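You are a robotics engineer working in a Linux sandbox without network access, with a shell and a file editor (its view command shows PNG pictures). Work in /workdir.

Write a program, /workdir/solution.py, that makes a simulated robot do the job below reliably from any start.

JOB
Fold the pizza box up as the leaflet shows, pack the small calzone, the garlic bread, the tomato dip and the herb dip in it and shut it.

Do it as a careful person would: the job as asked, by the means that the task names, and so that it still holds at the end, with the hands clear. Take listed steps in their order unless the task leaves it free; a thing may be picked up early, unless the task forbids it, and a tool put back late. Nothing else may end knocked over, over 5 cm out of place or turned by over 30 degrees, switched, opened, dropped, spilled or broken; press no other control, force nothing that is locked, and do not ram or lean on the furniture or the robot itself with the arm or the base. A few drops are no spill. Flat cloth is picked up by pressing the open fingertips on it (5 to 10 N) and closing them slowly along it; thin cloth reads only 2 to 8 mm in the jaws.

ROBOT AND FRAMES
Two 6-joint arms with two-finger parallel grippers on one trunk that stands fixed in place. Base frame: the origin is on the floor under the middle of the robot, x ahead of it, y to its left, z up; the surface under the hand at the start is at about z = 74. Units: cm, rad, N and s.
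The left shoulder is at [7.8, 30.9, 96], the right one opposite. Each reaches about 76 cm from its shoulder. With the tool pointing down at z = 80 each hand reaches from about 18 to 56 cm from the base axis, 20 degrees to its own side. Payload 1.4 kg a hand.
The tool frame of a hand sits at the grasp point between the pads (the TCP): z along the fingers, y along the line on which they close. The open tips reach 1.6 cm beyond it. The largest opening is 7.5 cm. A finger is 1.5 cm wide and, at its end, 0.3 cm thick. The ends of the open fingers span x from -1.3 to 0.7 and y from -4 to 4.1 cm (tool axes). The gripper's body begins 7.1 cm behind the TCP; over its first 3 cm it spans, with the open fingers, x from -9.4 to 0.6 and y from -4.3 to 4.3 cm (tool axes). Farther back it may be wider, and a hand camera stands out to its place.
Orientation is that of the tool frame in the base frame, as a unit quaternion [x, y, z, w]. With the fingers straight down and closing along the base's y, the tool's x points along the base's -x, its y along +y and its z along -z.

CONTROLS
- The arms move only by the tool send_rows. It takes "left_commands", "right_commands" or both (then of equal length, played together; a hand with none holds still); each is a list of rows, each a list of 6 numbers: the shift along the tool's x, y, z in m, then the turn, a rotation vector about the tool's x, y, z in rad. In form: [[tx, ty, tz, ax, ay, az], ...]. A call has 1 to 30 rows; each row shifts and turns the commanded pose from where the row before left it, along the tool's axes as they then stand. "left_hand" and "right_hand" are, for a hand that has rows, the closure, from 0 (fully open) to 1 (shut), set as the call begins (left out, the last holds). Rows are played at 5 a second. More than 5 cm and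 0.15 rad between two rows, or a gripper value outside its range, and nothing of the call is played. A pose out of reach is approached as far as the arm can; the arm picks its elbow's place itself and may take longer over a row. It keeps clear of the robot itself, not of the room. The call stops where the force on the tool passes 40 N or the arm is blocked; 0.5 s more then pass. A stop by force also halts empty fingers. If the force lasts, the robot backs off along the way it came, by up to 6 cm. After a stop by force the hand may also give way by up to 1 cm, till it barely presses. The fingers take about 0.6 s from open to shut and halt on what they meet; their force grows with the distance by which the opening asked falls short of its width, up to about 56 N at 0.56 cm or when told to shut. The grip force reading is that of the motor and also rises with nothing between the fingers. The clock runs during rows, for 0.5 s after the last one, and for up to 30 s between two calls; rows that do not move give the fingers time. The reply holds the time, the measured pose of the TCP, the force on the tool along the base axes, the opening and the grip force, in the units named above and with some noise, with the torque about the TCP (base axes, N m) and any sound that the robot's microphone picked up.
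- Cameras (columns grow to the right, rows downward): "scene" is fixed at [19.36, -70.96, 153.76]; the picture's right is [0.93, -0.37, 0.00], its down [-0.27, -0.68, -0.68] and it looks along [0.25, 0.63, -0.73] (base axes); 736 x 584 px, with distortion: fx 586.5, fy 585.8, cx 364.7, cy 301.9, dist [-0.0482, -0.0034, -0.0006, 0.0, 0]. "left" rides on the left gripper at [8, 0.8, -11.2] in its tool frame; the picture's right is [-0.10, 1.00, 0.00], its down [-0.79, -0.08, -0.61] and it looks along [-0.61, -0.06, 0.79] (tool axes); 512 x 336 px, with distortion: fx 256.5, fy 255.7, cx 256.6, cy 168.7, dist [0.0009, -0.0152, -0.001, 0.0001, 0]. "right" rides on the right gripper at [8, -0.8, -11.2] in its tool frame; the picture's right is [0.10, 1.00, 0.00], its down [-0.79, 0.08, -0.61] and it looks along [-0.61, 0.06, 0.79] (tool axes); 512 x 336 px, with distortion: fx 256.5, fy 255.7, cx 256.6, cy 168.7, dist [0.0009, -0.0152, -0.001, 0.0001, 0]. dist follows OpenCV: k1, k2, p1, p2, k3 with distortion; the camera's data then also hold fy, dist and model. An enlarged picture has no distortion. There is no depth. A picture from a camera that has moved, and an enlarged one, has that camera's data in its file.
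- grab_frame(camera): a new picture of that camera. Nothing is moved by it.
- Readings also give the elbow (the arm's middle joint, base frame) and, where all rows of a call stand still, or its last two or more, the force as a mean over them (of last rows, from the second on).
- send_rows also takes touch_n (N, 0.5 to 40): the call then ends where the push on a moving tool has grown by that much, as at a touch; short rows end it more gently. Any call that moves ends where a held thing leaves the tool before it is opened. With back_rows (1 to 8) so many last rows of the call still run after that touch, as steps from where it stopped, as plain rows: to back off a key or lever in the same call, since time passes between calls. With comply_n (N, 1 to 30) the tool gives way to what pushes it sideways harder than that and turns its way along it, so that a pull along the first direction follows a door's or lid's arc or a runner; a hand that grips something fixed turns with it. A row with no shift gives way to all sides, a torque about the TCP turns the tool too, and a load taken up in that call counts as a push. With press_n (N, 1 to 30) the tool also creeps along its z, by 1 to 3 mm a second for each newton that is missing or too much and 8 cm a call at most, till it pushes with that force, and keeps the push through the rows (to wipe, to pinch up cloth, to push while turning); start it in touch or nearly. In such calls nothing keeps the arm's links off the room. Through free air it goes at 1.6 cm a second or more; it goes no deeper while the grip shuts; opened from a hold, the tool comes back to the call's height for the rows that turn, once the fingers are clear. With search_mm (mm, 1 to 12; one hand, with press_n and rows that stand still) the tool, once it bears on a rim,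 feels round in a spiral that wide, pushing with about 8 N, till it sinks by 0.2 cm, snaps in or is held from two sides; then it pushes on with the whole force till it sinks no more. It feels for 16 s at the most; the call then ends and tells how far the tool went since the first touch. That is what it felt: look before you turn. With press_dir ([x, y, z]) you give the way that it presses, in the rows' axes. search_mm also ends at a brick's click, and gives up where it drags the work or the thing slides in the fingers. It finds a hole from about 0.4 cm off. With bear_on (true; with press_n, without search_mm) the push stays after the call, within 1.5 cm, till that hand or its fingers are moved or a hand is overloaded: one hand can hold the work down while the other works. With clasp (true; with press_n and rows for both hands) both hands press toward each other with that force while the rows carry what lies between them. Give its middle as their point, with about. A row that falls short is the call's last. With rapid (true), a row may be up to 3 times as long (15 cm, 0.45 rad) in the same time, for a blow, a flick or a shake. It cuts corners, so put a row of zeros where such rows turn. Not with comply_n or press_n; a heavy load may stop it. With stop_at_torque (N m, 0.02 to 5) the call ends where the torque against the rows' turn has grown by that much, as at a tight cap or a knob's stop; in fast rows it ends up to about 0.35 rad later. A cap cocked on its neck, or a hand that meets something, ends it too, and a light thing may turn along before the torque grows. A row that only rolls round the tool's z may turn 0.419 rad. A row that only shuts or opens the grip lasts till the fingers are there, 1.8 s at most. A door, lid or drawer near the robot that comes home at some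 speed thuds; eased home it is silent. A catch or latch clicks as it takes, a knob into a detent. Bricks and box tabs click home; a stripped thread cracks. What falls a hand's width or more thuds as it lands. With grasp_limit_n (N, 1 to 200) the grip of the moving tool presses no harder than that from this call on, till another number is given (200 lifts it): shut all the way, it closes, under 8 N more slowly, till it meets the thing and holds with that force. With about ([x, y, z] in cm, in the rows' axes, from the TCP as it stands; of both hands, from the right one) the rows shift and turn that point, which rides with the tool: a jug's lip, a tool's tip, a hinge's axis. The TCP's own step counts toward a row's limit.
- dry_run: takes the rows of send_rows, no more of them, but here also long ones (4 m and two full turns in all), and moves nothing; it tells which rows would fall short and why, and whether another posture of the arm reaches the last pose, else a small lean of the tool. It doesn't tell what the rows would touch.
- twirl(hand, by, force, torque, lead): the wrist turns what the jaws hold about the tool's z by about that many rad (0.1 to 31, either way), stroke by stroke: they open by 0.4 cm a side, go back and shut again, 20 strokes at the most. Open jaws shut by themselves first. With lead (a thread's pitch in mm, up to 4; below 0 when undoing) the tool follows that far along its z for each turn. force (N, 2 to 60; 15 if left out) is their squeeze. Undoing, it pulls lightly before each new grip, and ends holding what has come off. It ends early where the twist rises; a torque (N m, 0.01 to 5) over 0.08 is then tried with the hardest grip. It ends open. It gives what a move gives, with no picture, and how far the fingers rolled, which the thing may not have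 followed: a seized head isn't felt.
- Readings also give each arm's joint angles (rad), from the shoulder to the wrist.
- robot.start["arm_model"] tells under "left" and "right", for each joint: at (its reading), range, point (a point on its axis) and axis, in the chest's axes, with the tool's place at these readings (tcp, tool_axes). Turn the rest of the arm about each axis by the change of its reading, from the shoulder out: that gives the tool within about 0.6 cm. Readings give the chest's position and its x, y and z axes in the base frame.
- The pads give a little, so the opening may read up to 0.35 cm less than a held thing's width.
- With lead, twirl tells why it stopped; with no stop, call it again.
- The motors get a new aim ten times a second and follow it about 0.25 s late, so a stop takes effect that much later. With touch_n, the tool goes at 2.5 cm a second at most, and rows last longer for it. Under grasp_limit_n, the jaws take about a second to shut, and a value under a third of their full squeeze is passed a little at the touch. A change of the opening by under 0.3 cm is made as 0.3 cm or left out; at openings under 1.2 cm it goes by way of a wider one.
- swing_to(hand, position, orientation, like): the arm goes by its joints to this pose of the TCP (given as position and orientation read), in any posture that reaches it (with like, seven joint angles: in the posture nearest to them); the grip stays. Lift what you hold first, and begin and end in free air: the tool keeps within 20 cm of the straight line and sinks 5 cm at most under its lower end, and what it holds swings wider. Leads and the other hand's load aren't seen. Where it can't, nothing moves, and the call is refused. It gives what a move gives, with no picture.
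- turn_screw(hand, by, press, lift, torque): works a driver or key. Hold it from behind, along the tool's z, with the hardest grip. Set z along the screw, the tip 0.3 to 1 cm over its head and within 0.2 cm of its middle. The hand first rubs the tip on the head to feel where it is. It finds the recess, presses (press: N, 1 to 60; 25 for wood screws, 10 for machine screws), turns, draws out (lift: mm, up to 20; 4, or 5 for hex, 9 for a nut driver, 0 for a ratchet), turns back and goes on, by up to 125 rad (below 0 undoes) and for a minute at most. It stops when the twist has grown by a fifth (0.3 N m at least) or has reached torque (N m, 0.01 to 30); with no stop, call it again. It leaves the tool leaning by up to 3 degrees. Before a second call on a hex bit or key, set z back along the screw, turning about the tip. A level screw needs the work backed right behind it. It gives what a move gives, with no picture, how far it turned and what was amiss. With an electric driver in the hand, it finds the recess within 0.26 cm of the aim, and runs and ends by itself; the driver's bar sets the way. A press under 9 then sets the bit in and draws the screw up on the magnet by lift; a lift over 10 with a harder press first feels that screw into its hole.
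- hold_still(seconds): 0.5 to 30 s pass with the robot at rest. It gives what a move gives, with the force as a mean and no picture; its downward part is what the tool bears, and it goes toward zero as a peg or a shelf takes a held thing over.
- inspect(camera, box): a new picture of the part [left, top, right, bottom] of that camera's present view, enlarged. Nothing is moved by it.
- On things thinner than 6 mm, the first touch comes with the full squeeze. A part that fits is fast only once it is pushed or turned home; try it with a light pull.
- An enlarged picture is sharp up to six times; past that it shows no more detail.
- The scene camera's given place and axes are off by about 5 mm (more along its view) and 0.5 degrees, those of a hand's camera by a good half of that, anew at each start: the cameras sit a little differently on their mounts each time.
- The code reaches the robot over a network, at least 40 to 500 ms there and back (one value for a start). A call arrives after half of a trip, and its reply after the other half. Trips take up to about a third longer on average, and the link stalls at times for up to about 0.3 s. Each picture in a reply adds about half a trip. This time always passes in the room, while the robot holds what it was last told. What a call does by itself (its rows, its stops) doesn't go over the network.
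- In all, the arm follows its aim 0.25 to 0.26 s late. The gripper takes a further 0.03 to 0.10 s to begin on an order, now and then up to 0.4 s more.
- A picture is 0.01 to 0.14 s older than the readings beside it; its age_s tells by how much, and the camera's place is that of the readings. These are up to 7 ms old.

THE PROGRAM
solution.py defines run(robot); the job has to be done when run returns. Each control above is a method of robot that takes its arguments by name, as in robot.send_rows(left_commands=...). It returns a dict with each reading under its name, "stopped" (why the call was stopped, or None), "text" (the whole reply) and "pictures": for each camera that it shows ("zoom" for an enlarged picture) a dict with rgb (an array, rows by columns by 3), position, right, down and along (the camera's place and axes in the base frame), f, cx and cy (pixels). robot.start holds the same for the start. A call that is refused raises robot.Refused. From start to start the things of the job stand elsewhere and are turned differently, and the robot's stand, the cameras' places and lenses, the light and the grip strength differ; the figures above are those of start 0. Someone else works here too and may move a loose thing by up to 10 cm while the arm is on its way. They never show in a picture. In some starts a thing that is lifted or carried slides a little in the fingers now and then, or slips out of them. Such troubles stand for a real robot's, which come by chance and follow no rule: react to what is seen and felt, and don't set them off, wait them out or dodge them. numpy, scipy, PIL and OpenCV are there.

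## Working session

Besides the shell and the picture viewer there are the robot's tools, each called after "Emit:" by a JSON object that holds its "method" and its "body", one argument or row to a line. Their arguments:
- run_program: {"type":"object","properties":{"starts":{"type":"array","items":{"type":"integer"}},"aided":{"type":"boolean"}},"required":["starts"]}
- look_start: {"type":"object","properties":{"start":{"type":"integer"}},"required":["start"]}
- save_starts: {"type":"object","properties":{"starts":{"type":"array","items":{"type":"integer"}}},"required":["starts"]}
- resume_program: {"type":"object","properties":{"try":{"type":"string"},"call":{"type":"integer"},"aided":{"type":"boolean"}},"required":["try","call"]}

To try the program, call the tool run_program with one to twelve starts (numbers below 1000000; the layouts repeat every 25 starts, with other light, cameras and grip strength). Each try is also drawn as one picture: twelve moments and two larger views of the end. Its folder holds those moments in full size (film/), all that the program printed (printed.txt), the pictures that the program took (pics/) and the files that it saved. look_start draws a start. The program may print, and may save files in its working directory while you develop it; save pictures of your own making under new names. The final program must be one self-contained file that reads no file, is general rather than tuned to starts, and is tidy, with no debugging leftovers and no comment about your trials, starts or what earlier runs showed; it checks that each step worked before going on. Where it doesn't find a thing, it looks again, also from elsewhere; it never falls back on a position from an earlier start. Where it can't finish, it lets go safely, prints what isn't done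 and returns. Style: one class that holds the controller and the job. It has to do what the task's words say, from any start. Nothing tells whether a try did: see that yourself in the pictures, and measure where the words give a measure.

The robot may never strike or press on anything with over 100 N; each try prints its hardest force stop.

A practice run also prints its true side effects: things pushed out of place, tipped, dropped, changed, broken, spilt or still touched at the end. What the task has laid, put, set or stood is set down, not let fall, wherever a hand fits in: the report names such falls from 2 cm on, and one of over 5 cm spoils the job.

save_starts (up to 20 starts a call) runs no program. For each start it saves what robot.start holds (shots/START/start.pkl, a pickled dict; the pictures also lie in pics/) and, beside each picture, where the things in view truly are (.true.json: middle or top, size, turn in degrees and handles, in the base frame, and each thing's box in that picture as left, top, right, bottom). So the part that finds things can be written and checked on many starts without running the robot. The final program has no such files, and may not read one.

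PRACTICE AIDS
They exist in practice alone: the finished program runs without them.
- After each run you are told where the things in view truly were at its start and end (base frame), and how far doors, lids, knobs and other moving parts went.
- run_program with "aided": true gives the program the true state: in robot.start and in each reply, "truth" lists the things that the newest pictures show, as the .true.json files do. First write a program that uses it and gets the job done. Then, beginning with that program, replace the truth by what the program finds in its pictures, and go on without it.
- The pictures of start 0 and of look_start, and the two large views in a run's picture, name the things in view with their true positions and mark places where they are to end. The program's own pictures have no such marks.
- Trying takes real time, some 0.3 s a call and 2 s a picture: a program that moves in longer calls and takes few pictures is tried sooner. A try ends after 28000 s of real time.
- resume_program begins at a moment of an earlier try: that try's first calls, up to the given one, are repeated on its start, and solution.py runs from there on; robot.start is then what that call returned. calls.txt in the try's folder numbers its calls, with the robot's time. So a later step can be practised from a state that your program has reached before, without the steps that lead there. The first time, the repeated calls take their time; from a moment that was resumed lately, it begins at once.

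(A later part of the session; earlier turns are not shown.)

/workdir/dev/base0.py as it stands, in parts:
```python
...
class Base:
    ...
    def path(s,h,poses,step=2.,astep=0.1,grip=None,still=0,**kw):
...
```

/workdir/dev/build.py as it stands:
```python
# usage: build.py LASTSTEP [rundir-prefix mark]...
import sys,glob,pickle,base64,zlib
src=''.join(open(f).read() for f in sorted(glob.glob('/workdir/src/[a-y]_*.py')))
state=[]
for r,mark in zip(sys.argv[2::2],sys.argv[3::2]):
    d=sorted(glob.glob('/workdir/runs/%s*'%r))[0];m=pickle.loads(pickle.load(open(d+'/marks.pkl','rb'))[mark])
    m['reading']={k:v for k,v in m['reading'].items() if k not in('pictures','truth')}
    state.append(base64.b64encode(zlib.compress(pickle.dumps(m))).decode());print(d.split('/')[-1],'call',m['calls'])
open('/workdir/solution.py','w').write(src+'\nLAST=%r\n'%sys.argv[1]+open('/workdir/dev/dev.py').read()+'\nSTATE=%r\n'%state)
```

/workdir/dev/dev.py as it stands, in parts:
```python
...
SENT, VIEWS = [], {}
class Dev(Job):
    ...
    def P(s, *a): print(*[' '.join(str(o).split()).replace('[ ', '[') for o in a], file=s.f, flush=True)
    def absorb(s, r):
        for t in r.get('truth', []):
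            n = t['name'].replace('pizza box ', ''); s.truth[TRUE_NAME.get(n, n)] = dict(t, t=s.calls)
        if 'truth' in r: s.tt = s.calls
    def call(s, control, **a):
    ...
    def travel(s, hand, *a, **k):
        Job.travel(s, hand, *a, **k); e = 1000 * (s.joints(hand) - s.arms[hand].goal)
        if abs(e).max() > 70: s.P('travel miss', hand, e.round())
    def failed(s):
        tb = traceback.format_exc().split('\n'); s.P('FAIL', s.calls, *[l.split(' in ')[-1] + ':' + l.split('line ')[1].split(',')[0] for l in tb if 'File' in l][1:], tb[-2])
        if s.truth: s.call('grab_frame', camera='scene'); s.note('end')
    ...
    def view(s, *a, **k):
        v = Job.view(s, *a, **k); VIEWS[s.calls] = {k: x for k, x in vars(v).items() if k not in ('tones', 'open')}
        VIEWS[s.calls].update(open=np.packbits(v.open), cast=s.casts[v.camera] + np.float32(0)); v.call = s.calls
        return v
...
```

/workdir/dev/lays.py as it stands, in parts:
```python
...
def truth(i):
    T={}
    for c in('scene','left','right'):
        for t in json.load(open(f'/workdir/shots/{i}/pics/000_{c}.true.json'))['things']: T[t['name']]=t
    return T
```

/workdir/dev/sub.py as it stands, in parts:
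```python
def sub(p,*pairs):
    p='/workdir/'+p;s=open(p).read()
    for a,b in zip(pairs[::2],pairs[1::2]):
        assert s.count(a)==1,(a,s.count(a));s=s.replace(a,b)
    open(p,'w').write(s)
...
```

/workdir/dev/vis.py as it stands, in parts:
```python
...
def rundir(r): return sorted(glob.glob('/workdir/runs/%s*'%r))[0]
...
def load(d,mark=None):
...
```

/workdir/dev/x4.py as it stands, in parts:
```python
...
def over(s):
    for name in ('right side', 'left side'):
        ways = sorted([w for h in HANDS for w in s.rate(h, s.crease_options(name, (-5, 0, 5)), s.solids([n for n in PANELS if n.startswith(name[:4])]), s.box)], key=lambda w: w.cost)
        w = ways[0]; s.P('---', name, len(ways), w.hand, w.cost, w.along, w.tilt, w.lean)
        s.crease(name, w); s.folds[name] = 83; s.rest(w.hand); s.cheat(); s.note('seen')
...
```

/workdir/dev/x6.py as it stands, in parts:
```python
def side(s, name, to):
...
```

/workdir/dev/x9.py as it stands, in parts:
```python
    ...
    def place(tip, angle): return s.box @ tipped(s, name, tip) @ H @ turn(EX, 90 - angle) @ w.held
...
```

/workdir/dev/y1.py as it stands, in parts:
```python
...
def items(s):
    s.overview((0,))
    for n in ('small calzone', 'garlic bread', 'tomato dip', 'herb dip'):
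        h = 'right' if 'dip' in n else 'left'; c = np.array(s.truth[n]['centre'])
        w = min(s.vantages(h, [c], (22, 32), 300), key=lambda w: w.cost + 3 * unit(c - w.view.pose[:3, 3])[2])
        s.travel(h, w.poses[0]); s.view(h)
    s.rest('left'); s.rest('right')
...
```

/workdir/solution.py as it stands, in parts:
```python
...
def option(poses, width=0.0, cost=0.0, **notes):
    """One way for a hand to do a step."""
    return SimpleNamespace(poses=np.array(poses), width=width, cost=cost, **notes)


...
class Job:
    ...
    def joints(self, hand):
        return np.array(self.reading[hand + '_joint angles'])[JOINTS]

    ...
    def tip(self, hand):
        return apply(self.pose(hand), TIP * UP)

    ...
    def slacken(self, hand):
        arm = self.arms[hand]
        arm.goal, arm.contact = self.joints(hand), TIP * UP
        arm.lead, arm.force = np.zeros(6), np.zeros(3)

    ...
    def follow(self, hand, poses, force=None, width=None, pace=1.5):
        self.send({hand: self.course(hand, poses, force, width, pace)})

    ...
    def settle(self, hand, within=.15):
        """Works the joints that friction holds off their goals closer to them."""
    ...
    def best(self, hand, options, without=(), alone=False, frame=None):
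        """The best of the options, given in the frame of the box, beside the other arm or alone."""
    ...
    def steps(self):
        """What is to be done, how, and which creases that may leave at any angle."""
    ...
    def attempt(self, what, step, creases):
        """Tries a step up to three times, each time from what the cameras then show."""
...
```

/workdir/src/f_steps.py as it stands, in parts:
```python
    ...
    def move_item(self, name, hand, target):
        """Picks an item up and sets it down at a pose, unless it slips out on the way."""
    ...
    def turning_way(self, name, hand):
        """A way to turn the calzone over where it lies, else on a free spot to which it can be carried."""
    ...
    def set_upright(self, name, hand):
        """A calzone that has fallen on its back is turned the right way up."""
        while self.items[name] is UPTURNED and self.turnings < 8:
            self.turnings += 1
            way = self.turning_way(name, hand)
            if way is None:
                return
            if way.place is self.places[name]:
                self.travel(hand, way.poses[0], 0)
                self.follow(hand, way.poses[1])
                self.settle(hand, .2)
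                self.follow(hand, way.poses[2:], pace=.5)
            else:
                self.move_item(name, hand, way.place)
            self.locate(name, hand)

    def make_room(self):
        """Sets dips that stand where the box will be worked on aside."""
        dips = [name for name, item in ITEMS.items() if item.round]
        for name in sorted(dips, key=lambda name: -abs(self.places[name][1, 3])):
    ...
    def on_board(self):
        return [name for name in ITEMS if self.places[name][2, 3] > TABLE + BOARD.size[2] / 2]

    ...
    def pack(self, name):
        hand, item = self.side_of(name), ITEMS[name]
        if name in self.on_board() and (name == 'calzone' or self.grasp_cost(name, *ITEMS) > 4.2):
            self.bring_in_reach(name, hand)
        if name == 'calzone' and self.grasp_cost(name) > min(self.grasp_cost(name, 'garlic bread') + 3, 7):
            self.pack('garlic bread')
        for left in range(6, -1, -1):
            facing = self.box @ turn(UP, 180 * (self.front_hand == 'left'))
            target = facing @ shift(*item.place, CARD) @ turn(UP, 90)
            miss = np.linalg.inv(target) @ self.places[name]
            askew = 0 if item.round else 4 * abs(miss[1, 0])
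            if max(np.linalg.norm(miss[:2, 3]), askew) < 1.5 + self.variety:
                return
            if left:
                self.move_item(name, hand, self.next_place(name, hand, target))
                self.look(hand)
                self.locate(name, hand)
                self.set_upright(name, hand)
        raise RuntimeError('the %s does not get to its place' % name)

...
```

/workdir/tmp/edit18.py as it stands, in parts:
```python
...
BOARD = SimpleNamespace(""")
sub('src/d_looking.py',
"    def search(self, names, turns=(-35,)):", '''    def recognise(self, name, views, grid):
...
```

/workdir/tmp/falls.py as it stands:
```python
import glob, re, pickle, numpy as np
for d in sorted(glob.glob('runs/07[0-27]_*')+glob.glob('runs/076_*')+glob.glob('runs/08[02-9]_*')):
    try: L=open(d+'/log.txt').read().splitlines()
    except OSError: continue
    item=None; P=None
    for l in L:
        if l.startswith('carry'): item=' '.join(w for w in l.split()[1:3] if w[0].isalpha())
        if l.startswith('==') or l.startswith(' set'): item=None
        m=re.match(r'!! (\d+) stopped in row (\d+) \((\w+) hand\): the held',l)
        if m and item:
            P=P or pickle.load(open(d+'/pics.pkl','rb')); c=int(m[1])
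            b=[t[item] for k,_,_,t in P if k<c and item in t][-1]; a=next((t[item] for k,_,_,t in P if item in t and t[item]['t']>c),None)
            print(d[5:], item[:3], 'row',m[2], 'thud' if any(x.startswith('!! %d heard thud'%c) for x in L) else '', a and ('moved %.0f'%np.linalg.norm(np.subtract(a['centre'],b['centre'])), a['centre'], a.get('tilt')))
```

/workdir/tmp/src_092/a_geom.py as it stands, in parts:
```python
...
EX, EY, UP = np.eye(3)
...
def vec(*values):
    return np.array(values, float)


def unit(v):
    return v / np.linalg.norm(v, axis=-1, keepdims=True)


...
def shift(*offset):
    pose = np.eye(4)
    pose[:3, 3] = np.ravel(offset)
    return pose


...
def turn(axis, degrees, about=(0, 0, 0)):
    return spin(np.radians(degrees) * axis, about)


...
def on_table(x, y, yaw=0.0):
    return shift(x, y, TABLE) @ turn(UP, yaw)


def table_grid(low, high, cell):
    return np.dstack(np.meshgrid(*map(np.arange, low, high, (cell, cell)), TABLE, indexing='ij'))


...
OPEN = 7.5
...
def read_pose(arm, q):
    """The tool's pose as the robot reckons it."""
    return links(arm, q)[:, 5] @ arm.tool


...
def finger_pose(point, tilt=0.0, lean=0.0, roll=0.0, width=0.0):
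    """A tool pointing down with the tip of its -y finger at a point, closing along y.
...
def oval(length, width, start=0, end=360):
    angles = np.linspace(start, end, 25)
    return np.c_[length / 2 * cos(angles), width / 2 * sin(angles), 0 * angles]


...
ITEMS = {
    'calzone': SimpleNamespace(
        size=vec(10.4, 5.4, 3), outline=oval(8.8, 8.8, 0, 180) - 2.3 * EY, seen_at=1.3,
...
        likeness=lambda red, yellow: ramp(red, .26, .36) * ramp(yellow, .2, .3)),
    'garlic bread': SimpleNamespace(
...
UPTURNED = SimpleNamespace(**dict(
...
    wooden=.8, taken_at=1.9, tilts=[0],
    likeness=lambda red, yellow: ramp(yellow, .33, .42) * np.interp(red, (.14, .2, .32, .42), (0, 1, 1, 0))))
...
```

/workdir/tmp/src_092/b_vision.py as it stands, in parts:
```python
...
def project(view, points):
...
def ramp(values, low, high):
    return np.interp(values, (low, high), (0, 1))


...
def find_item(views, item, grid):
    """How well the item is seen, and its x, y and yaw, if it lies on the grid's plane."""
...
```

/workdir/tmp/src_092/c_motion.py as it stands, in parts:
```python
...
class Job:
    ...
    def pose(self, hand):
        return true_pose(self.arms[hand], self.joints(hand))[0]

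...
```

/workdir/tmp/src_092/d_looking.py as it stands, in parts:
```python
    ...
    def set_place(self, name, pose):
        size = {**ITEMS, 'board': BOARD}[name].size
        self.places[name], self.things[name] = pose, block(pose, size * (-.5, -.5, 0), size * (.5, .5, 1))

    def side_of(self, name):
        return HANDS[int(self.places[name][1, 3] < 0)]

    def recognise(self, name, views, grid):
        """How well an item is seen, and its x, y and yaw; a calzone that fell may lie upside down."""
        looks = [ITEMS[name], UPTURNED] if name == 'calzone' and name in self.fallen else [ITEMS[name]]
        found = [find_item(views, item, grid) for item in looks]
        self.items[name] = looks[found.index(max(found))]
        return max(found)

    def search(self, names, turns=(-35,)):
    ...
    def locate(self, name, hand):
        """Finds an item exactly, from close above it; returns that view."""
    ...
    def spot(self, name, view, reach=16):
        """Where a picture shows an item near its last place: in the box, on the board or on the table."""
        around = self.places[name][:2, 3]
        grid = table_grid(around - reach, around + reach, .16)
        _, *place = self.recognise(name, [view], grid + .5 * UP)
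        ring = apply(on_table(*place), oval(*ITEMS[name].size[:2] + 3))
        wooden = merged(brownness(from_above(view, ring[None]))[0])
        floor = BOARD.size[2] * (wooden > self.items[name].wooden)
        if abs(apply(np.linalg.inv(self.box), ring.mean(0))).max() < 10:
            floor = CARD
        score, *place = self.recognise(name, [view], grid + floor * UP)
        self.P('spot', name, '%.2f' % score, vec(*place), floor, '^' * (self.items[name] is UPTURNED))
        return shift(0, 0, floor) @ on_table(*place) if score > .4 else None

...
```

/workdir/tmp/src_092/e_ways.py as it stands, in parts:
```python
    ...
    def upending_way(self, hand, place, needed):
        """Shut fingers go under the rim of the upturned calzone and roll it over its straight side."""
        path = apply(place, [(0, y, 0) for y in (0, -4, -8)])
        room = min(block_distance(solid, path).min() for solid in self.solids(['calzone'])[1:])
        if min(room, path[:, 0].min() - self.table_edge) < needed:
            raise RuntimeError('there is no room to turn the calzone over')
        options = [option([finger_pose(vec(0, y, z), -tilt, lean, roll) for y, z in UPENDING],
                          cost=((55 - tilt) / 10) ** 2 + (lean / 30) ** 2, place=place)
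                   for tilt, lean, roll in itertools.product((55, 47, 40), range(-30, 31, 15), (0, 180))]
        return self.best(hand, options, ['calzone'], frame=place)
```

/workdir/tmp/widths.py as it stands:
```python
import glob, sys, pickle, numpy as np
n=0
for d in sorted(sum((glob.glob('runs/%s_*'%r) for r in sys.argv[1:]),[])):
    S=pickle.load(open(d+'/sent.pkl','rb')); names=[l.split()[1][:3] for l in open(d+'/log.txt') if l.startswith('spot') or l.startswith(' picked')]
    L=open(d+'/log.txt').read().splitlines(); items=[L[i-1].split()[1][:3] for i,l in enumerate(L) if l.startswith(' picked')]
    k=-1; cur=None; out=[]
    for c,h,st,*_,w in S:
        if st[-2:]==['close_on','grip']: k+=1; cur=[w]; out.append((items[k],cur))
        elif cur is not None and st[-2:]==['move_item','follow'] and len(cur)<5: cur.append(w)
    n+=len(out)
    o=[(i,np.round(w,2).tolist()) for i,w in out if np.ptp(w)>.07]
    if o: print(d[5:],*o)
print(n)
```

```bash
cd /workdir && sed -n 385,430p src/a_geom.py; sed -n '/^def find_item/,/^def /p' src/b_vision.py; sed -n '/def grasp_options/,/def grasps/p' src/e_ways.py; sed -n '/def recover/,$p' src/f_steps.py
```

```text
STRADDLE = 6.9
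# Leading the flap in: the angles of lid and flap, and the push along the lid.
CRADLE = ((67, 80, 3), (67, 98, 4.5), (67, 114, 5.5), (67, 114, 5.5), (76, 114, 4.5), (84, 110, 3.5))


def flap_crease(back, lid):
    return panel_poses(np.eye(4), {'back': back, 'lid': lid})['lid'] @ PANELS['flap'].hinge


# ---------------------------------------------------------------- what goes into it

def oval(length, width, start=0, end=360):
    angles = np.linspace(start, end, 25)
    return np.c_[length / 2 * cos(angles), width / 2 * sin(angles), 0 * angles]


def dip(place, likeness):
    return SimpleNamespace(
        size=vec(4.8, 4.8, 2.9), outline=np.vstack([oval(4.7, 4.7), oval(3.9, 3.9)]), seen_at=2.9,
        round=True, yaws=[0], wooden=.45, taken_at=2.4, tilts=[0], squeeze=5.5, place=place, likeness=likeness)


# An item is known by an outline, at a height, with a likeness in log(red/green) and log(green/blue).
# It lies on the board if more than a share of its surroundings looks wooden.
ITEMS = {
    'calzone': SimpleNamespace(
        size=vec(10.4, 5.4, 3), outline=oval(8.8, 8.8, 0, 180) - 2.3 * EY, seen_at=1.3,
        round=False, yaws=range(0, 360, 4), wooden=.33, taken_at=0, tilts=[-9], squeeze=3.5, place=(-3.5, 3),
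        likeness=lambda red, yellow: ramp(red, .26, .36) * ramp(yellow, .2, .3)),
    'garlic bread': SimpleNamespace(
        size=vec(10.4, 4.5, 2.4), outline=oval(10.6, 4.6), seen_at=1.5,
        round=False, yaws=range(0, 180, 4), wooden=.33, taken_at=0, tilts=(0, -10, 10), squeeze=3.5,
        place=(3.9, 3), likeness=lambda red, yellow: ramp(yellow - red, .14, .22) * ramp(red, 0, .06)),
    'tomato dip': dip((-5, -4.7), lambda red, yellow: ramp(red - yellow, .1, .4)),
    'herb dip': dip((5, -4.7), lambda red, yellow: ramp(-red, 0, .2))}
UPTURNED = SimpleNamespace(**dict(
    vars(ITEMS['calzone']), outline=oval(10.4, 10.6, 0, 180) - 2.6 * EY, seen_at=2.2,
    wooden=.8, taken_at=1.9, tilts=[0],
    likeness=lambda red, yellow: ramp(yellow, .33, .42) * np.interp(red, (.14, .2, .32, .42), (0, 1, 1, 0))))
BOARD = SimpleNamespace(
    size=vec(27, 11.5, 1), outline=vec((-1, -1, 0), (1, -1, 0), (1, 1, 0), (-1, 1, 0)) * (13.5, 5.75, 0),
    seen_at=1, yaws=range(0, 180, 3), likeness=lambda red, yellow: ramp(red + yellow, .2, .42))
JUTTING = 1.4  # with its middle this far from the board's edge, the calzone's rim juts out

# Turning the calzone over: y and z of the fingertips.
UPENDING = ((5, 5), (5, .4), (1.6, .4), (1.3, 2), (.4, 3.3), (-1.5, 4.1), (-6.5, 4.3), (-9, 3.8), (-8, 8))
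def find_item(views, item, grid):
    """How well the item is seen, and its x, y and yaw, if it lies on the grid's plane."""
    maps = []
    for view in views:
        tones = from_above(view, grid + item.seen_at * UP)
        maps.append(item.likeness(tones[..., 2], tones[..., 1] - tones[..., 2]))
    return best_places(merged(maps), grid, [item.outline], item.yaws, 1)[0]


def find_leaflet(views):
    def grasp_options(item):
        """The hand comes down around an item: a dip is taken by its middle, domed food by its foot.

        A makeshift grasp, off the middle or askew, is only good for shifting the food to a handier place.
        """
        grips = itertools.product([0], range(0, 180, 15)) if item.round else itertools.product(
            (-3, -1.5, 0, 1.5, 3), range(-30, 31, 10))
        options = []
        for (along, yaw), tilt, lean, roll in itertools.product(
                grips, item.tilts, range(-52, 53, 4), (0, 180)):
            pose, handier = turn(UP, yaw) @ finger_pose(0, tilt, lean, roll), None
            cost = ((tilt - item.tilts[0]) / 8) ** 2 + (lean / 25) ** 2
            if item.taken_at:
                depth = np.interp(abs(lean), (40, 48), (1.3, .5))
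                pose = shift(along, 0, item.taken_at) @ pose @ shift(depth * .6 - .3, 0, depth)
            else:
                lower_corner = np.clip(2.5 * pose[2, 0], -.5, .5)
                pose = shift(along, 0, 3 * abs(sin(tilt))) @ pose @ shift(lower_corner, 0, 0)
            if not item.round:
                cost += (along / 1.5) ** 2 + (yaw / 10) ** 2
                if along or abs(yaw) > 10:
                    cost, handier = cost + 5, shift(2 * along, 0, 0) @ turn(UP, 1.7 * yaw)
            options.append(option([shift(0, 0, 5) @ pose, pose], OPEN, cost, handier=handier))
        return options

    def grasps(self, name, hand, gone=()):
```

```bash
cd /workdir && export OMP_NUM_THREADS=1 && cp -r src tmp/src_094
cat > tmp/edge_look.py <<'E'
import sys
sys.path.insert(0,'/workdir/dev')
exec(open('/workdir/dev/vis.py').read())
def mk(l,w,h,lk): return SimpleNamespace(**dict(vars(UPTURNED), outline=oval(l,w), seen_at=h, yaws=range(0,180,4), likeness=lk))
lk=lambda red,yellow: ramp(red,.14,.22)*ramp(yellow,.22,.32)
C=[mk(9.6,2.8,2.5,lk),mk(10,3.3,2.5,lk),mk(10,3.8,2.5,lk)]
for d,lo,hi in (('094_start144',981,1460),('090',0,9999)):
  try: J,V=load(rundir(d))
  except Exception as e: print(e); continue
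  for v in V:
    if lo<v.call<hi and v.camera=='left' and 'calzone' in v.truth:
        t=v.truth['calzone']; c=vec(*t['centre'])
        px=project(v,c[None])[0]
        if not(20<px[0]<490 and 20<px[1]<240) or np.linalg.norm(v.pose[:3,3]-c)>42: continue
        grid=table_grid(c[:2]-12,c[:2]+12,.16)+(c[2]>76.45)*UP
        R=[find_item([v],it,grid) for it in [ITEMS['calzone'],UPTURNED]+C]
        print(v.call,'tilt',t['tilt'],'steep %.2f'%-unit(c-v.pose[:3,3])[2],vec(*[r[0] for r in R]),'err',vec(*R[3][1:3])-c[:2],(R[3][3]-t['yaw']+90)%180-90)
E
python3 tmp/edge_look.py; sed -n '/def attempt/,$p' src/f_steps.py | head -70; cat dev/x17.py
```

```text
984 tilt 0 steep 0.97 [0.9  0.24 0.43 0.42 0.43] err [ -2.88 -11.2 ] 7.0
987 tilt 0 steep 0.86 [0.88 0.24 0.43 0.43 0.43] err [-4.32  0.32] -9.0
992 tilt 0 steep 0.96 [0.9  0.27 0.42 0.42 0.41] err [-4.64  1.6 ] -5.0
1001 tilt 0 steep 0.58 [0.88 0.2  0.49 0.48 0.51] err [-3.36 -1.92] 3.0
1004 tilt 0 steep 0.89 [0.87 0.29 0.41 0.41 0.41] err [-4.8   2.24] -5.0
1011 tilt 0 steep 0.58 [0.88 0.21 0.47 0.47 0.5 ] err [-2.72 -0.96] -21.0
1045 tilt 172 steep 0.89 [0.02 0.72 0.63 0.72 0.78] err [ 0.16 -0.96] 33.0
1050 tilt 172 steep 0.96 [0.02 0.92 0.54 0.6  0.62] err [1.12 0.16] 5.0
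1055 tilt 172 steep 0.50 [0.05 0.68 0.6  0.62 0.64] err [-0.16 -3.2 ] 37.0
1058 tilt 172 steep 0.93 [0.05 0.94 0.55 0.58 0.64] err [-0.32 -0.96] 33.0
1061 tilt 172 steep 0.47 [0.05 0.7  0.6  0.62 0.64] err [-0.32 -2.56] 33.0
1110 tilt 172 steep 0.96 [0.03 0.92 0.57 0.58 0.64] err [ 0.48 -0.48] 29.0
1115 tilt 172 steep 0.95 [0.02 0.94 0.57 0.6  0.65] err [ 0.48 -0.8 ] 29.0
1118 tilt 172 steep 0.55 [0.06 0.81 0.6  0.65 0.69] err [ 1.12 -2.08] 29.0
1167 tilt 172 steep 0.99 [0.01 0.89 0.57 0.6  0.62] err [-0.48  1.28] 4.0
1182 tilt 103 steep 0.93 [0.23 0.21 0.52 0.48 0.46] err [-2.56  0.48] -23.0
1199 tilt 103 steep 0.95 [0.17 0.36 0.76 0.69 0.63] err [-0.96  0.8 ] -3.0
1218 tilt 103 steep 0.96 [0.2  0.34 0.77 0.69 0.62] err [-0.96  0.8 ] -3.0
1249 tilt 103 steep 0.99 [0.08 0.45 0.67 0.68 0.66] err [-0.8  0.8] -3.0
1252 tilt 103 steep 0.82 [0.12 0.47 0.75 0.75 0.72] err [-1.28  0.64] -7.0
1281 tilt 103 steep 0.94 [0.05 0.57 0.64 0.66 0.7 ] err [-0.48  0.96] -3.0
1286 tilt 103 steep 0.86 [0.1  0.51 0.69 0.73 0.73] err [-1.12  0.64] -7.0
1311 tilt 103 steep 1.00 [0.12 0.39 0.7  0.66 0.62] err [-0.48  0.64] -6.0
1328 tilt 103 steep 1.00 [0.08 0.45 0.64 0.67 0.66] err [-0.48  0.96] -2.0
1339 tilt 103 steep 0.82 [0.11 0.5  0.72 0.74 0.73] err [-0.8  0.8] -6.0
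1364 tilt 115 steep 0.97 [0.11 0.43 0.66 0.67 0.65] err [-0.32  0.64] -2.0
1369 tilt 115 steep 0.85 [0.05 0.59 0.69 0.71 0.74] err [-1.12  1.12] 2.0
1424 tilt 103 steep 1.00 [0.1  0.41 0.66 0.65 0.61] err [-0.8   0.64] -1.0
1431 tilt 103 steep 0.85 [0.11 0.48 0.73 0.74 0.73] err [-0.8  0.8] -5.0
1446 tilt 103 steep 0.99 [0.05 0.51 0.58 0.65 0.68] err [-0.32  0.96] 1.0
1449 tilt 103 steep 0.90 [0.09 0.5  0.67 0.71 0.71] err [-0.96  0.48] -7.0
1040 tilt 163 steep 0.98 [0.02 0.79 0.56 0.58 0.63] err [ 0.32 -0.32] 25.0
1043 tilt 163 steep 1.00 [0.03 0.9  0.58 0.61 0.67] err [ 0.64 -1.28] 25.0
1046 tilt 163 steep 0.64 [0.02 0.84 0.67 0.7  0.73] err [ 1.28 -1.44] 25.0
1073 tilt 172 steep 0.97 [0.   0.89 0.55 0.6  0.64] err [1.28 0.16] 4.0
1092 tilt 0 steep 0.88 [0.87 0.2  0.59 0.61 0.65] err [-1.12 -1.12] -17.0
1155 tilt 0 steep 0.95 [0.92 0.2  0.6  0.63 0.69] err [-0.96 -0.32] -1.0
1162 tilt 0 steep 0.50 [0.78 0.22 0.65 0.72 0.79] err [-1.6  -1.44] -5.0
1210 tilt 0 steep 0.94 [0.91 0.17 0.59 0.62 0.69] err [-0.48  0.48] 1.0
1215 tilt 0 steep 0.99 [0.91 0.19 0.61 0.63 0.7 ] err [-0.16  0.64] -3.0
1222 tilt 0 steep 0.65 [0.75 0.18 0.57 0.57 0.6 ] err [-1.76 -0.16] 9.0
1263 tilt 0 steep 0.74 [0.84 0.25 0.49 0.48 0.45] err [ 11.84 -12.  ] 15.0
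1266 tilt 0 steep 0.95 [0.85 0.24 0.5  0.5  0.5 ] err [11.52  4.  ] -13.0
    def attempt(self, what, step, creases):
        """Tries a step up to three times, each time from what the cameras then show."""
        for again in range(3):
            self.variety = 1.5 * again
            try:
                if again and creases is not None:
                    self.look(HANDS[again % 2], *creases)
                step()
                return True
            except (RuntimeError, ValueError, self.robot.Refused) as trouble:
                print('Could not %s: %s.' % (what, trouble))
                self.stand_clear()
        return False

    def run(self):
        steps = self.steps()
        while steps and self.attempt(*steps[0]):
            steps.pop(0)
        if steps:
            print('Not done: %s.' % ', '.join(what for what, _, _ in steps))
        else:
            print('The box is packed and shut.')
        if self.items['calzone'] is UPTURNED:
            print('The calzone lies upside down.')
def run(robot):
    s = Dev(robot); name = 'calzone'
    try:
        s.reading = robot.start; s.turnings = 0; s.items, s.fallen, s.lost_at = dict(ITEMS), {name}, {}
        for h, arm in s.arms.items():
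            s.slacken(h); arm.width = OPEN
            arm.command, arm.checks = read_pose(arm, s.joints(h))[0], .3
        s.set_place(name, on_table(42, 36))
        s.look('left'); s.locate(name, 'left')
        s.set_upright(name, 'left')
        s.attempt('pack', functools.partial(s.pack, name), ())
        s.P('end', s.truth[name])
    except Exception:
        s.failed(); s.P('CRASH')
    finally:
        for n, o in (('views', VIEWS), ('marks', s.marks), ('pics', s.pics)): pickle.dump(o, open(n + '.pkl', 'wb'))
```

```bash
cd /workdir && export OMP_NUM_THREADS=1 && python3 - <<'E'
import sys
sys.path.insert(0,'/workdir/dev')
from sub import sub
sub('src/a_geom.py',"""UPTURNED = SimpleNamespace(**dict(
    vars(ITEMS['calzone']), outline=oval(10.4, 10.6, 0, 180) - 2.6 * EY, seen_at=2.2,
    wooden=.8, taken_at=1.9, tilts=[0],
    likeness=lambda red, yellow: ramp(yellow, .33, .42) * np.interp(red, (.14, .2, .32, .42), (0, 1, 1, 0))))
""","",
"""# Turning the calzone over: y and z of the fingertips.
UPENDING = ((5, 5), (5, .4), (1.6, .4), (1.3, 2), (.4, 3.3), (-1.5, 4.1), (-6.5, 4.3), (-9, 3.8), (-8, 8))
""","""# How a calzone may lie after a fall, with the stroke of the fingertips (y and z) that rolls it over.
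UPTURNED = SimpleNamespace(**dict(
    vars(ITEMS['calzone']), outline=oval(10.4, 10.6, 0, 180) - 2.6 * EY, seen_at=2.2,
    least_score=0, wooden=.8, taken_at=1.9, tilts=[0],
    likeness=lambda red, yellow: ramp(yellow, .33, .42) * np.interp(red, (.14, .2, .32, .42), (0, 1, 1, 0)),
    stroke=((5, 5), (5, .4), (1.6, .4), (1.3, 2), (.4, 3.3), (-1.5, 4.1), (-6.5, 4.3), (-9, 3.8), (-8, 8))))
ON_EDGE = SimpleNamespace(**dict(
    vars(UPTURNED), size=vec(10.4, 3.2, 5.4), outline=oval(9.6, 2.8), seen_at=2.5,
    least_score=.55, taken_at=3.5, likeness=lambda red, yellow: ramp(red, .14, .22) * ramp(yellow, .22, .32),
    stroke=((5, 8), (5, 2.6), (2.2, 2.6), (0, 4), (-2, 4.6), (-7, 4.9), (-9, 4.6), (-8, 9))))
""")
sub('src/d_looking.py',"""; a calzone that fell may lie upside down.\"\"\"
        looks = [ITEMS[name], UPTURNED] if name == 'calzone' and name in self.fallen else [ITEMS[name]]
        found = [find_item(views, item, grid) for item in looks]
        self.items[name] = looks[found.index(max(found))]
        return max(found)
""","""; a calzone that fell may lie on any side.\"\"\"
        best, self.items[name] = find_item(views, ITEMS[name], grid), ITEMS[name]
        for item in (UPTURNED, ON_EDGE) if name == 'calzone' and name in self.fallen else ():
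            found = find_item(views, item, grid)
            if found[0] > max(best[0], item.least_score):
                best, self.items[name] = found, item
        return best
""","'^' * (self.items[name] is UPTURNED))","'^' * (self.items[name] is UPTURNED) + '|' * (self.items[name] is ON_EDGE))")
sub('src/e_ways.py',"""        options = [option([finger_pose(vec(0, y, z), -tilt, lean, roll) for y, z in UPENDING],
""","""        stroke = self.items['calzone'].stroke
        options = [option([finger_pose(vec(0, y, z), -tilt, lean, roll) for y, z in stroke],
""")
sub('src/f_steps.py',"""        while self.items[name] is UPTURNED and self.turnings < 8:""","""        while self.items[name] is not ITEMS[name] and self.turnings < 12:""",
"""                self.follow(hand, way.poses[2:], pace=.5)
            else:
                self.move_item(name, hand, way.place)
            self.locate(name, hand)
""","""                self.follow(hand, way.poses[2:], pace=.5)
                self.set_place(name, way.place @ shift(0, -6, 0))
            else:
                self.move_item(name, hand, way.place)
            self.locate(name, hand)
            if self.items[name] is ON_EDGE and self.places[name][:, 1] @ way.place[:, 1] < 0:
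                self.set_place(name, self.places[name] @ turn(UP, 180))
""","""        if self.items['calzone'] is UPTURNED:
            print('The calzone lies upside down.')""","""        if self.items['calzone'] is not ITEMS['calzone']:
            print('The calzone does not lie the right way up.')""")
E
cat > dev/x18.py <<'E'
def run(robot):
    s = Dev(robot); name = 'calzone'
    try:
        s.reading = robot.start; s.turnings = 0; s.items, s.fallen, s.lost_at = dict(ITEMS), {name}, {}
        for h, arm in s.arms.items():
            s.slacken(h); arm.width = OPEN
            arm.command, arm.checks = read_pose(arm, s.joints(h))[0], .3
        s.set_place(name, on_table(40.4, 55, 180))
        s.locate(name, 'left')
        if s.items[name] is ON_EDGE and s.places[name][1, 1] > 0: s.set_place(name, s.places[name] @ turn(UP, 180))
        way = s.turning_way(name, 'left')
        print('in place', way is not None and way.place is s.places[name], way and way.cost)
        s.travel('left', way.poses[0], 0); s.follow('left', way.poses[1]); s.settle('left', .2)
        for p in way.poses[2:]:
            s.follow('left', p, pace=.5); s.view('left'); t = s.truth[name]
            print(s.tip('left').round(1), t['centre'], t['tilt'])
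    except Exception:
        s.failed(); s.P('CRASH')
    finally:
        for n, o in (('views', VIEWS), ('marks', s.marks), ('pics', s.pics)): pickle.dump(o, open(n + '.pkl', 'wb'))
E
python3 dev/build.py shut 094_start144 fold_flap && cat dev/x18.py >> solution.py; grep -n "STATE" dev/dev.py | head
```

```text
094_start144 call 981
11:        if STATE and robot.start['time_s'] > 1:
12:            states = [pickle.loads(zlib.decompress(base64.b64decode(x))) for x in STATE]
```

Emit:
{"method": "resume_program", "body": {
  "try": "094_start144",
  "call": 1182,
  "aided": true
}}

```text
start 144: the program ran to its end; ended at 1526 s after 25 calls; force stops 0; side effects: none; picture: runs/095_start144/film.png
truly, at the start (base frame, cm): pizza box middle [50.5, -18.0, 74.1], turned 6.0 degrees; small calzone middle [55.3, 47.6, 76.5], turned -83.0 degrees; pizza box inside top [50.4, -17.9, 74.3], turned 6.0 degrees; garlic bread middle [56.8, 34.4, 76.2], turned -83.0 degrees; tomato dip middle [41.4, -53.7, 75.5], turned -66.0 degrees; herb dip middle [51.1, -47.0, 75.5], turned -86.0 degrees; serving board middle [55.9, 41.6, 74.5], turned -173.0 degrees; pizza box left side middle [38.4, -19.2, 74.1], turned to 0.0 degrees (shut 90.0, open 0.0); pizza box left front ear middle [39.6, -31.9, 74.1], turned to -0.0 degrees (shut 90.0, open 0.0); pizza box left back ear middle [37.2, -6.7, 74.1], turned to 0.0 degrees (shut 90.0, open 0.0); pizza box front wall middle [51.7, -30.6, 74.1], turned to -0.0 degrees (shut 90.0, open 0.0); pizza box wall top middle [51.9, -33.4, 74.1], turned to -0.0 degrees (shut 90.0, open 0.0); pizza box inner wall middle [52.2, -36.1, 74.1], turned to 0.0 degrees (shut 90.0, open 0.0); pizza box lid flap middle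 [47.0, 18.2, 74.1], turned to 0.0 degrees (shut 90.0, open 0.0); pizza box back wall middle [49.2, -5.5, 74.1], turned to -0.0 degrees (shut 90.0, open 0.0); pizza box left lid wing middle [37.0, 5.8, 74.1], turned to 0.0 degrees (shut 90.0, open 0.0)
truly, at the end (base frame, cm): pizza box middle [40.9, -11.9, 74.1], turned 7.0 degrees; small calzone middle [41.0, 63.0, 75.5], turned 3.0 degrees; garlic bread middle [56.8, 34.4, 76.2], turned -83.0 degrees; tomato dip middle [41.4, -53.7, 75.5], turned -66.0 degrees; herb dip middle [51.1, -47.0, 75.5], turned -86.0 degrees; pizza box wall top middle [42.1, -21.7, 79.1], turned to 88.9 degrees (shut 90.0, open 0.0); pizza box front wall middle [42.1, -22.0, 76.6], turned to 89.4 degrees (shut 90.0, open 0.0); serving board middle [55.9, 41.6, 74.5], turned -173.0 degrees; pizza box left side middle [31.3, -13.0, 76.6], turned to 89.2 degrees (shut 90.0, open 0.0); pizza box right side middle [50.6, -10.8, 76.6], turned to 89.2 degrees (shut 90.0, open 0.0); pizza box left back ear middle [32.9, -3.0, 76.6], turned to 91.7 degrees (shut 90.0, open 0.0); pizza box lid flap middle [37.0, 21.9, 82.2], turned to 57.9 degrees (shut 90.0, open 0.0); pizza box right back ear middle [46.7, -1.6, 76.6], turned to 96.7 degrees (shut 90.0, open 0.0); pizza box back wall middle [39.5, 0.7, 74.3], turned to 4.6 degrees (shut 90.0, open 0.0)
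truly, parts that move: pizza box left side turns from 90 (shut) to 0 (open) degrees: 0 at the start, 0 to 142.8 on the way, 89.2 at the end; pizza box left front ear turns from 90 (shut) to 0 (open) degrees: -0 at the start, -31.7 to 138.5 on the way, 89.6 at the end; pizza box left back ear turns from 90 (shut) to 0 (open) degrees: 0 at the start, -14.6 to 153.5 on the way, 91.7 at the end; pizza box front wall turns from 90 (shut) to 0 (open) degrees: -0 at the start, -0 to 93.7 on the way, 89.4 at the end; pizza box wall top turns from 90 (shut) to 0 (open) degrees: -0 at the start, -1.6 to 98.3 on the way, 88.9 at the end; pizza box inner wall turns from 90 (shut) to 0 (open) degrees: 0 at the start, -1.5 to 109.6 on the way, 90.2 at the end; pizza box lid flap turns from 90 (shut) to 0 (open) degrees: 0 at the start, -20.6 to 108.8 on the way, 57.9 at the end; pizza box back wall turns from 90 (shut) to 0 (open) degrees: -0 at the start, -1.6 to 25.8 on the way, 4.6 at the end
in place True 0.0
[40.4 56.8 76.7] [41.2, 58.6, 76.4] 103
[40.3 58.8 77.8] [41.1, 59.8, 76.8] 82
[40.6 60.9 78.5] [41.0, 63.0, 75.5] 0
[41.2 66.  79.1] [41.0, 63.0, 75.5] 0
[41.1 67.9 78.7] [41.0, 63.0, 75.5] 0
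[40.7 66.9 82.8] [41.0, 63.0, 75.5] 0
```

```bash
cd /workdir; grep -n "place" runs/080_start116/log.txt | head -8; sed -n '/def roll_front/,/def set_back_ears/p' src/f_steps.py; sed -n '/def seat/,/def roll_front/p' src/f_steps.py | head -60; sed -n '/def lift_off/,/^    def /p' src/*.py; grep -h "FAIL" runs/0[89]*/log.txt | sed 's/FAIL [0-9]* //; s/:[0-9]*//g' | sort | uniq -c | sort -rn | head -20
```

```text
28:place [43.5 -9. 22. ] cost 4.1+0.0 22
32:place [43.5 -9. 6. ] cost 2.3+0.0 24
37:place [42. -9. 10.] cost 2.3+0.0 7
42:place [43.5 -3. 21. ] cost 1.8+0.0 21
48:place [42. -3. 9.] cost 2.6+0.0 12
62:place [42. -5. 4.] cost 1.1+0.0 17
79:place [42. -3. 12.] cost 1.2+0.0 7
82:place [42. -3. 12.] cost 1.2+0.0 7
    def roll_front(self):
        """Raises the front wall, rolls the inner wall over the ears and seats its tabs."""
        hand = self.front_hand
        for _ in range(8):
            if self.folds['front'] > 82:
                self.press_wall_top()
            if self.tabs_are_in():
                return
            rolled = self.folds['top'] + self.folds['inner']
            if rolled < 28 and self.folds['front'] < 42:
                self.crease_front()
                continue
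            table = HOOK if rolled < 28 else TUCK if rolled < 56 else RETUCK
            if not feasible(lambda: self.roll_way(table, alone=False)):
                self.lift_off(self.rear_hand)
            self.hold_down(*map(self.roll_options, {table, TUCK}), self.leaning_options())
            width = self.stroke(table)
            if .6 < width < 2.2 and self.tip(hand)[2] < TABLE + 4:
                self.seat_tabs()
            elif table == HOOK:
                self.release(hand)
                self.back_off(hand, 6)
                self.folds['top'] = 42
                self.look(hand, 'front', 'top')
                continue
            elif width > 2.2:
                self.lift_off(self.rear_hand)
            self.release(hand, OPEN if width > 2.2 else 4)
            self.back_off(hand, 8)
            self.look_at_front()
        raise RuntimeError('the tabs do not go into their slots')

    def press_wall_top(self):
        """Presses the seated tabs fully home."""
        hand = self.front_hand
        if self.arms[self.rear_hand].force.any():
            self.lift_off(self.rear_hand)
        self.rest(self.rear_hand)
        way = self.best(hand, self.press_options([(0, -9.6)], 5.3, OPEN, (90, 270), 18), FRONT)
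        self.travel(hand, way.poses[0], OPEN)
        self.follow(hand, shift(.7 * UP) @ way.poses[1])
        self.settle(hand)
        self.follow(hand, way.poses[1], pace=.5)
        for newtons in (10, 18, 26):
            self.push(hand, -newtons * UP)
        self.note('top', hand, pic=True)
        self.lift_off(hand)
        self.look_at_front()

    # ------------------------------------------------------------ creasing the lid

    def set_back_ears(self):
    def seat_tabs(self):
        """With the rolled wall lightly between the fingers, draws it down till the tabs click.

        Where that is not enough, the hand leans over, so that its rail presses on the wall too.
        """
        hand = self.front_hand
        for _ in range(12):
            self.release(hand, 1.5)
            pose = self.goal(hand)
            if self.pulls >= 3:
                with contextlib.suppress(RuntimeError):
                    pose = self.leaning_way().poses[0]
            self.follow(hand, shift(0, 0, TABLE + 2.2 - apply(pose, TIP * UP)[2]) @ pose)
            self.settle(hand, .4)
            width = self.pinch(hand, 8, rows=8)
            self.note('held %.1f N' % self.reading[hand + '_finger_force'], hand, pic=True)
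            if width > 1.15:
                self.pinch(hand, rows=6)
                continue
            along, _, height = apply(np.linalg.inv(self.box) @ self.pose(hand), RAIL)
            if abs(along) < 9 and height < 8.8:
                self.arms[hand].contact = RAIL
                self.P('rail at %.1f %.1f' % (along, height))
            newtons = np.linspace(10, 42, 16).clip(max=30)
            self.follow(hand, [self.goal(hand)] * len(newtons), np.outer(newtons, -UP))
            self.note('seat', hand, pic=True)
            self.pulls += 1
            if self.tabs_are_in():
                return

    def tabs_are_in(self):
        """A click between two calls goes unheard, so a wall that stands after seven pulls counts too."""
        return self.clicks >= 2 or self.pulls >= 7

    def look_at_front(self):
        square = dict.fromkeys(FRONT + SIDES, 90)
        if self.clicks < 2:
            self.look(self.front_hand, *FRONT[:3])
        else:
            self.folds.update(square)
            self.look(self.front_hand, 'front')
        if self.folds['front'] < 82:
            self.clicks = self.pulls = 0
        if self.tabs_are_in():
            self.folds.update(square)

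    def crease_front(self):
        """Bends the front wall up against the ears, and slides the box to where it can be rolled."""
        self.raise_front()
        hand, hinge = self.front_hand, self.box @ self.hinge('front')
        self.follow(hand, turn(hinge[:3, 0], self.folds['front'] - 94, hinge[:3, 3]) @ self.held_at)
        self.wait(5)
        self.follow(hand, self.held_at)
        self.lift_off(self.rear_hand)
        self.bring((39, -5, 12), self.roll_way, lambda: self.roll_way(RETUCK),
                   lambda: self.best(hand, self.leaning_options(), FRONT, alone=True))
        self.rest(self.rear_hand)
        self.let_go(9)
        self.folds['front'] = 52
        self.look(hand, 'front')
    def lift_off(self, hand):
        self.push(hand, 0)
        self.follow(hand, shift(0, 0, 3) @ self.goal(hand))

    def hold_down(self, *plans):
      3 raise_sides raise_side look RuntimeError the box does not look as it should
      3 pack set_upright turn_over pick RuntimeError the calzone cannot be taken
      3 pack move_item pick RuntimeError the calzone cannot be taken
      2 pack move_item pick locate RuntimeError the calzone is not found
      1 set_upright AttributeError 'Dev' object has no attribute 'turnings'
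      1 roll_front seat_tabs pinch grip send send break_off RuntimeError a move was stopped
      1 roll_front back_off follow course solve_true RuntimeError a pose is out of reach
      1 pack set_upright locate RuntimeError the calzone is not found
      1 pack locate RuntimeError the calzone is not found
      1 mark _pickle.PicklingError Can't pickle <function <lambda> at 0x7fefeb029760> import of module '<run_path>' failed
      1 mark _pickle.PicklingError Can't pickle <function <lambda> at 0x7fd2a4b95760> import of module '<run_path>' failed
      1 mark _pickle.PicklingError Can't pickle <function <lambda> at 0x7f81c7721760> import of module '<run_path>' failed
      1 mark _pickle.PicklingError Can't pickle <function <lambda> at 0x7f61dd87d760> import of module '<run_path>' failed
      1 mark _pickle.PicklingError Can't pickle <function <lambda> at 0x7f3d7aa45760> import of module '<run_path>' failed
      1 mark _pickle.PicklingError Can't pickle <function <lambda> at 0x7f284e585760> import of module '<run_path>' failed
      1 mark _pickle.PicklingError Can't pickle <function <lambda> at 0x7f0f81f69760> import of module '<run_path>' failed
      1 mark _pickle.PicklingError Can't pickle <function <lambda> at 0x7f0bf3cc5760> import of module '<run_path>' failed
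      1 mark _pickle.PicklingError Can't pickle <function <lambda> at 0x7f01033a5760> import of module '<run_path>' failed
      1 mark _pickle.PicklingError Can't pickle <function <lambda> at 0x7efea8b7d760> import of module '<run_path>' failed
```

```bash
cd /workdir && export OMP_NUM_THREADS=1 && python3 - <<'E'
import sys
sys.path.insert(0,'/workdir/dev')
from sub import sub
sub('src/f_steps.py',"""        hand, item = self.side_of(name), ITEMS[name]
        if name in self.on_board() and (""","""        hand, item = self.side_of(name), ITEMS[name]
        if name in self.fallen:
            self.locate(name, hand)
            self.set_upright(name, hand)
        if name in self.on_board() and (""")
E
for r in runs/093_* runs/094_start116; do echo $r; grep "carry.* calzone" $r/log.txt | cut -c1-40 | tr '\n' ';'; echo; done; python3 tmp/widths.py 093 094; sed -n 1020,1042p runs/094_start144/calls.txt | tr '\n' ';'; sed -n '/def steps/,/def attempt/p' src/f_steps.py
```

```text
runs/093_start109
carry-shift calzone 14.0 0.2 2.1 [4.95 4;carry-shift calzone 13.0 0.2 1.3 [4.95 4;carry-shift calzone 13.0 0.2 1.3 [4.95 4;carry calzone 2.6 1.8 1.9 [8. 7.98 7.97 ;carry calzone 4.2 4.9 3.9 [9.5 9.57 9.63;carry calzone 2.6 6.6 3.3 [5. 4.85 7.44 ;
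runs/093_start110
carry calzone 1.3 0.0 1.3 [5.1 5.1 5.1 5;carry-shift calzone 6.2 0.0 2.3 [7.12 7.;carry calzone 1.3 3.1 3.0 [5.1 4.93 8.76;
runs/093_start115
carry calzone 5.0 0.0 2.1 [5.04 5.04 5.0;carry-shift calzone 8.0 0.0 2.6 [7.1 7.1;carry calzone 5.1 5.3 3.4 [5.04 4.89 7.4;
runs/093_start143
carry calzone 0.0 0.0 1.3 [5.05 5.05 5.0;carry calzone 0.0 4.5 5.0 [5.05 16.83 16;
runs/093_start144
carry-shift calzone 11.5 0.2 1.3 [5.04 5;carry calzone 5.4 6.9 4.9 [5.04 12.86 12;
runs/093_start146
carry calzone 6.6 2.9 2.5 [4.89 4.89 4.8;carry-shift calzone 11.9 1.6 3.8 [6.95 6;carry calzone 6.6 7.1 3.7 [4.89 6.74 12.;
runs/093_start147
carry calzone 0.0 0.0 1.3 [5.06 5.06 5.0;carry calzone 0.0 3.3 4.0 [9.55 9.6 9.66;carry calzone 0.0 0.0 1.3 [5.06 5.06 5.0;carry calzone 0.0 3.4 4.0 [9.55 9.6 9.66;
runs/093_start149
carry calzone 3.8 0.7 1.3 [4.95 4.95 4.9;carry calzone 4.7 5.7 5.5 [4. 12.1 12.19;carry calzone 3.8 6.3 4.0 [4.95 7.8 16.6;
runs/093_start152
carry calzone 1.4 0.2 1.3 [5.1 5.1 5.1 5;carry-shift calzone 7.2 0.0 2.5 [7.11 7.;carry calzone 1.4 4.0 3.5 [5.1 12.93 12.;
runs/094_start116
carry calzone 5.1 0.0 2.2 [5.04 5.04 5.0;carry calzone 2.0 3.5 3.6 [9.57 9.65 9.7;carry calzone 5.4 0.0 2.5 [5.04 5.04 5.0;carry calzone 1.7 3.7 3.7 [9.57 9.65 9.7;
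093_start115 ('her', [4.58, 4.58, 4.46, 4.45, 4.45])
093_start144 ('cal', [5.04, 5.04, 5.02, 4.66, 4.33]) ('gar', [3.91, 3.91, 3.91, 3.44, 3.46])
094_start144 ('cal', [5.0, 5.0, 3.04])
66
1020 1303.1 s dry_run;1021 1304.0 s send_rows;1022 1304.1 s dry_run;1023 1308.0 s send_rows;1024 1308.1 s dry_run;1025 1309.6 s send_rows;1026 1309.7 s dry_run;1027 1317.2 s send_rows;1028 1317.3 s dry_run;1029 1317.8 s send_rows;1030 1318.0 s dry_run;1031 1322.8 s send_rows;1032 1323.0 s dry_run;1033 1324.7 s send_rows;1034 1324.8 s dry_run;1035 1325.7 s send_rows;1036 1325.8 s dry_run;1037 1327.5 s send_rows;1038 1327.8 s dry_run;1039 1329.7 s send_rows;1040 1329.8 s grab_frame;1041 1330.1 s inspect;1042 1330.3 s grab_frame;    def steps(self):
        """What is to be done, how, and which creases that may leave at any angle."""
        return [('find the box', self.calibrate, None),
                ('find the food', self.find_things, None),
                ('make room', self.make_room, None),
                ('crease the sides', self.start_sides, ('front', *SIDES)),
                ('fold the sides and front ears', self.raise_sides, ('front', *SIDES, *FRONT[3:])),
                ('fold the back ears in', self.fold_back_ears, ('front', *BACK_EARS)),
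                ('roll the front wall', self.roll_front, FRONT[:3]),
                ('square the back ears', self.set_back_ears, BACK_EARS),
                ('raise the lid and fold its wings in', self.fold_wings, LID),
                ('fold the flap in', self.fold_flap, LID[:3]),
                *[('pack the ' + name, functools.partial(self.pack, name), ()) for name in ITEMS],
                ('shut the box', self.shut, LID[:3])]

    def attempt(self, what, step, creases):
```

```bash
cd /workdir && export OMP_NUM_THREADS=1 && cat > dev/x19.py <<'E'
def run(robot):
    s = Dev(robot); name = 'calzone'
    try:
        s.reading = robot.start; s.turnings = 0; s.items, s.fallen, s.lost_at = dict(ITEMS), {name}, {}
        for h, arm in s.arms.items():
            s.slacken(h); arm.width = OPEN
            arm.command, arm.checks = read_pose(arm, s.joints(h))[0], .3
        s.set_place(name, on_table(*LOST))
        for step in s.steps()[10:UPTO]:
            print(step[0], s.attempt(*step), s.truth[name]['centre'], s.truth[name]['tilt'])
    except Exception:
        s.failed(); s.P('CRASH')
    finally:
        for n, o in (('views', VIEWS), ('marks', s.marks), ('pics', s.pics)): pickle.dump(o, open(n + '.pkl', 'wb'))
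E
python3 dev/build.py shut 094_start144 fold_flap && cat dev/x19.py >> solution.py && echo "LOST,UPTO=(58,12),11" >> solution.py; python3 tmp/falls.py 2>&1 | tail -8 | cut -c1-250
```

```text
094_start144 call 981
077_start111 cal row 6  ('moved 60', [38.0, -8.5, 75.8], 0)
077_start118 cal row 7  ('moved 56', [39.9, -10.9, 75.8], 0)
077_start118 gar row 7  ('moved 45', [47.7, -11.8, 75.5], 0)
080_start114 her row 13  ('moved 10', [41.9, -43.1, 75.5], 0)
082_start142 cal row 12 thud ('moved 12', [43.4, 29.4, 75.5], 163)
084_start142 cal row 4  ('moved 1', [55.7, 27.0, 75.4], 172)
087_start142 cal row 3  ('moved 0', [43.0, 29.2, 75.5], 163)
087_start142 cal row 3  ('moved 1', [43.3, 28.3, 75.4], 172)
```

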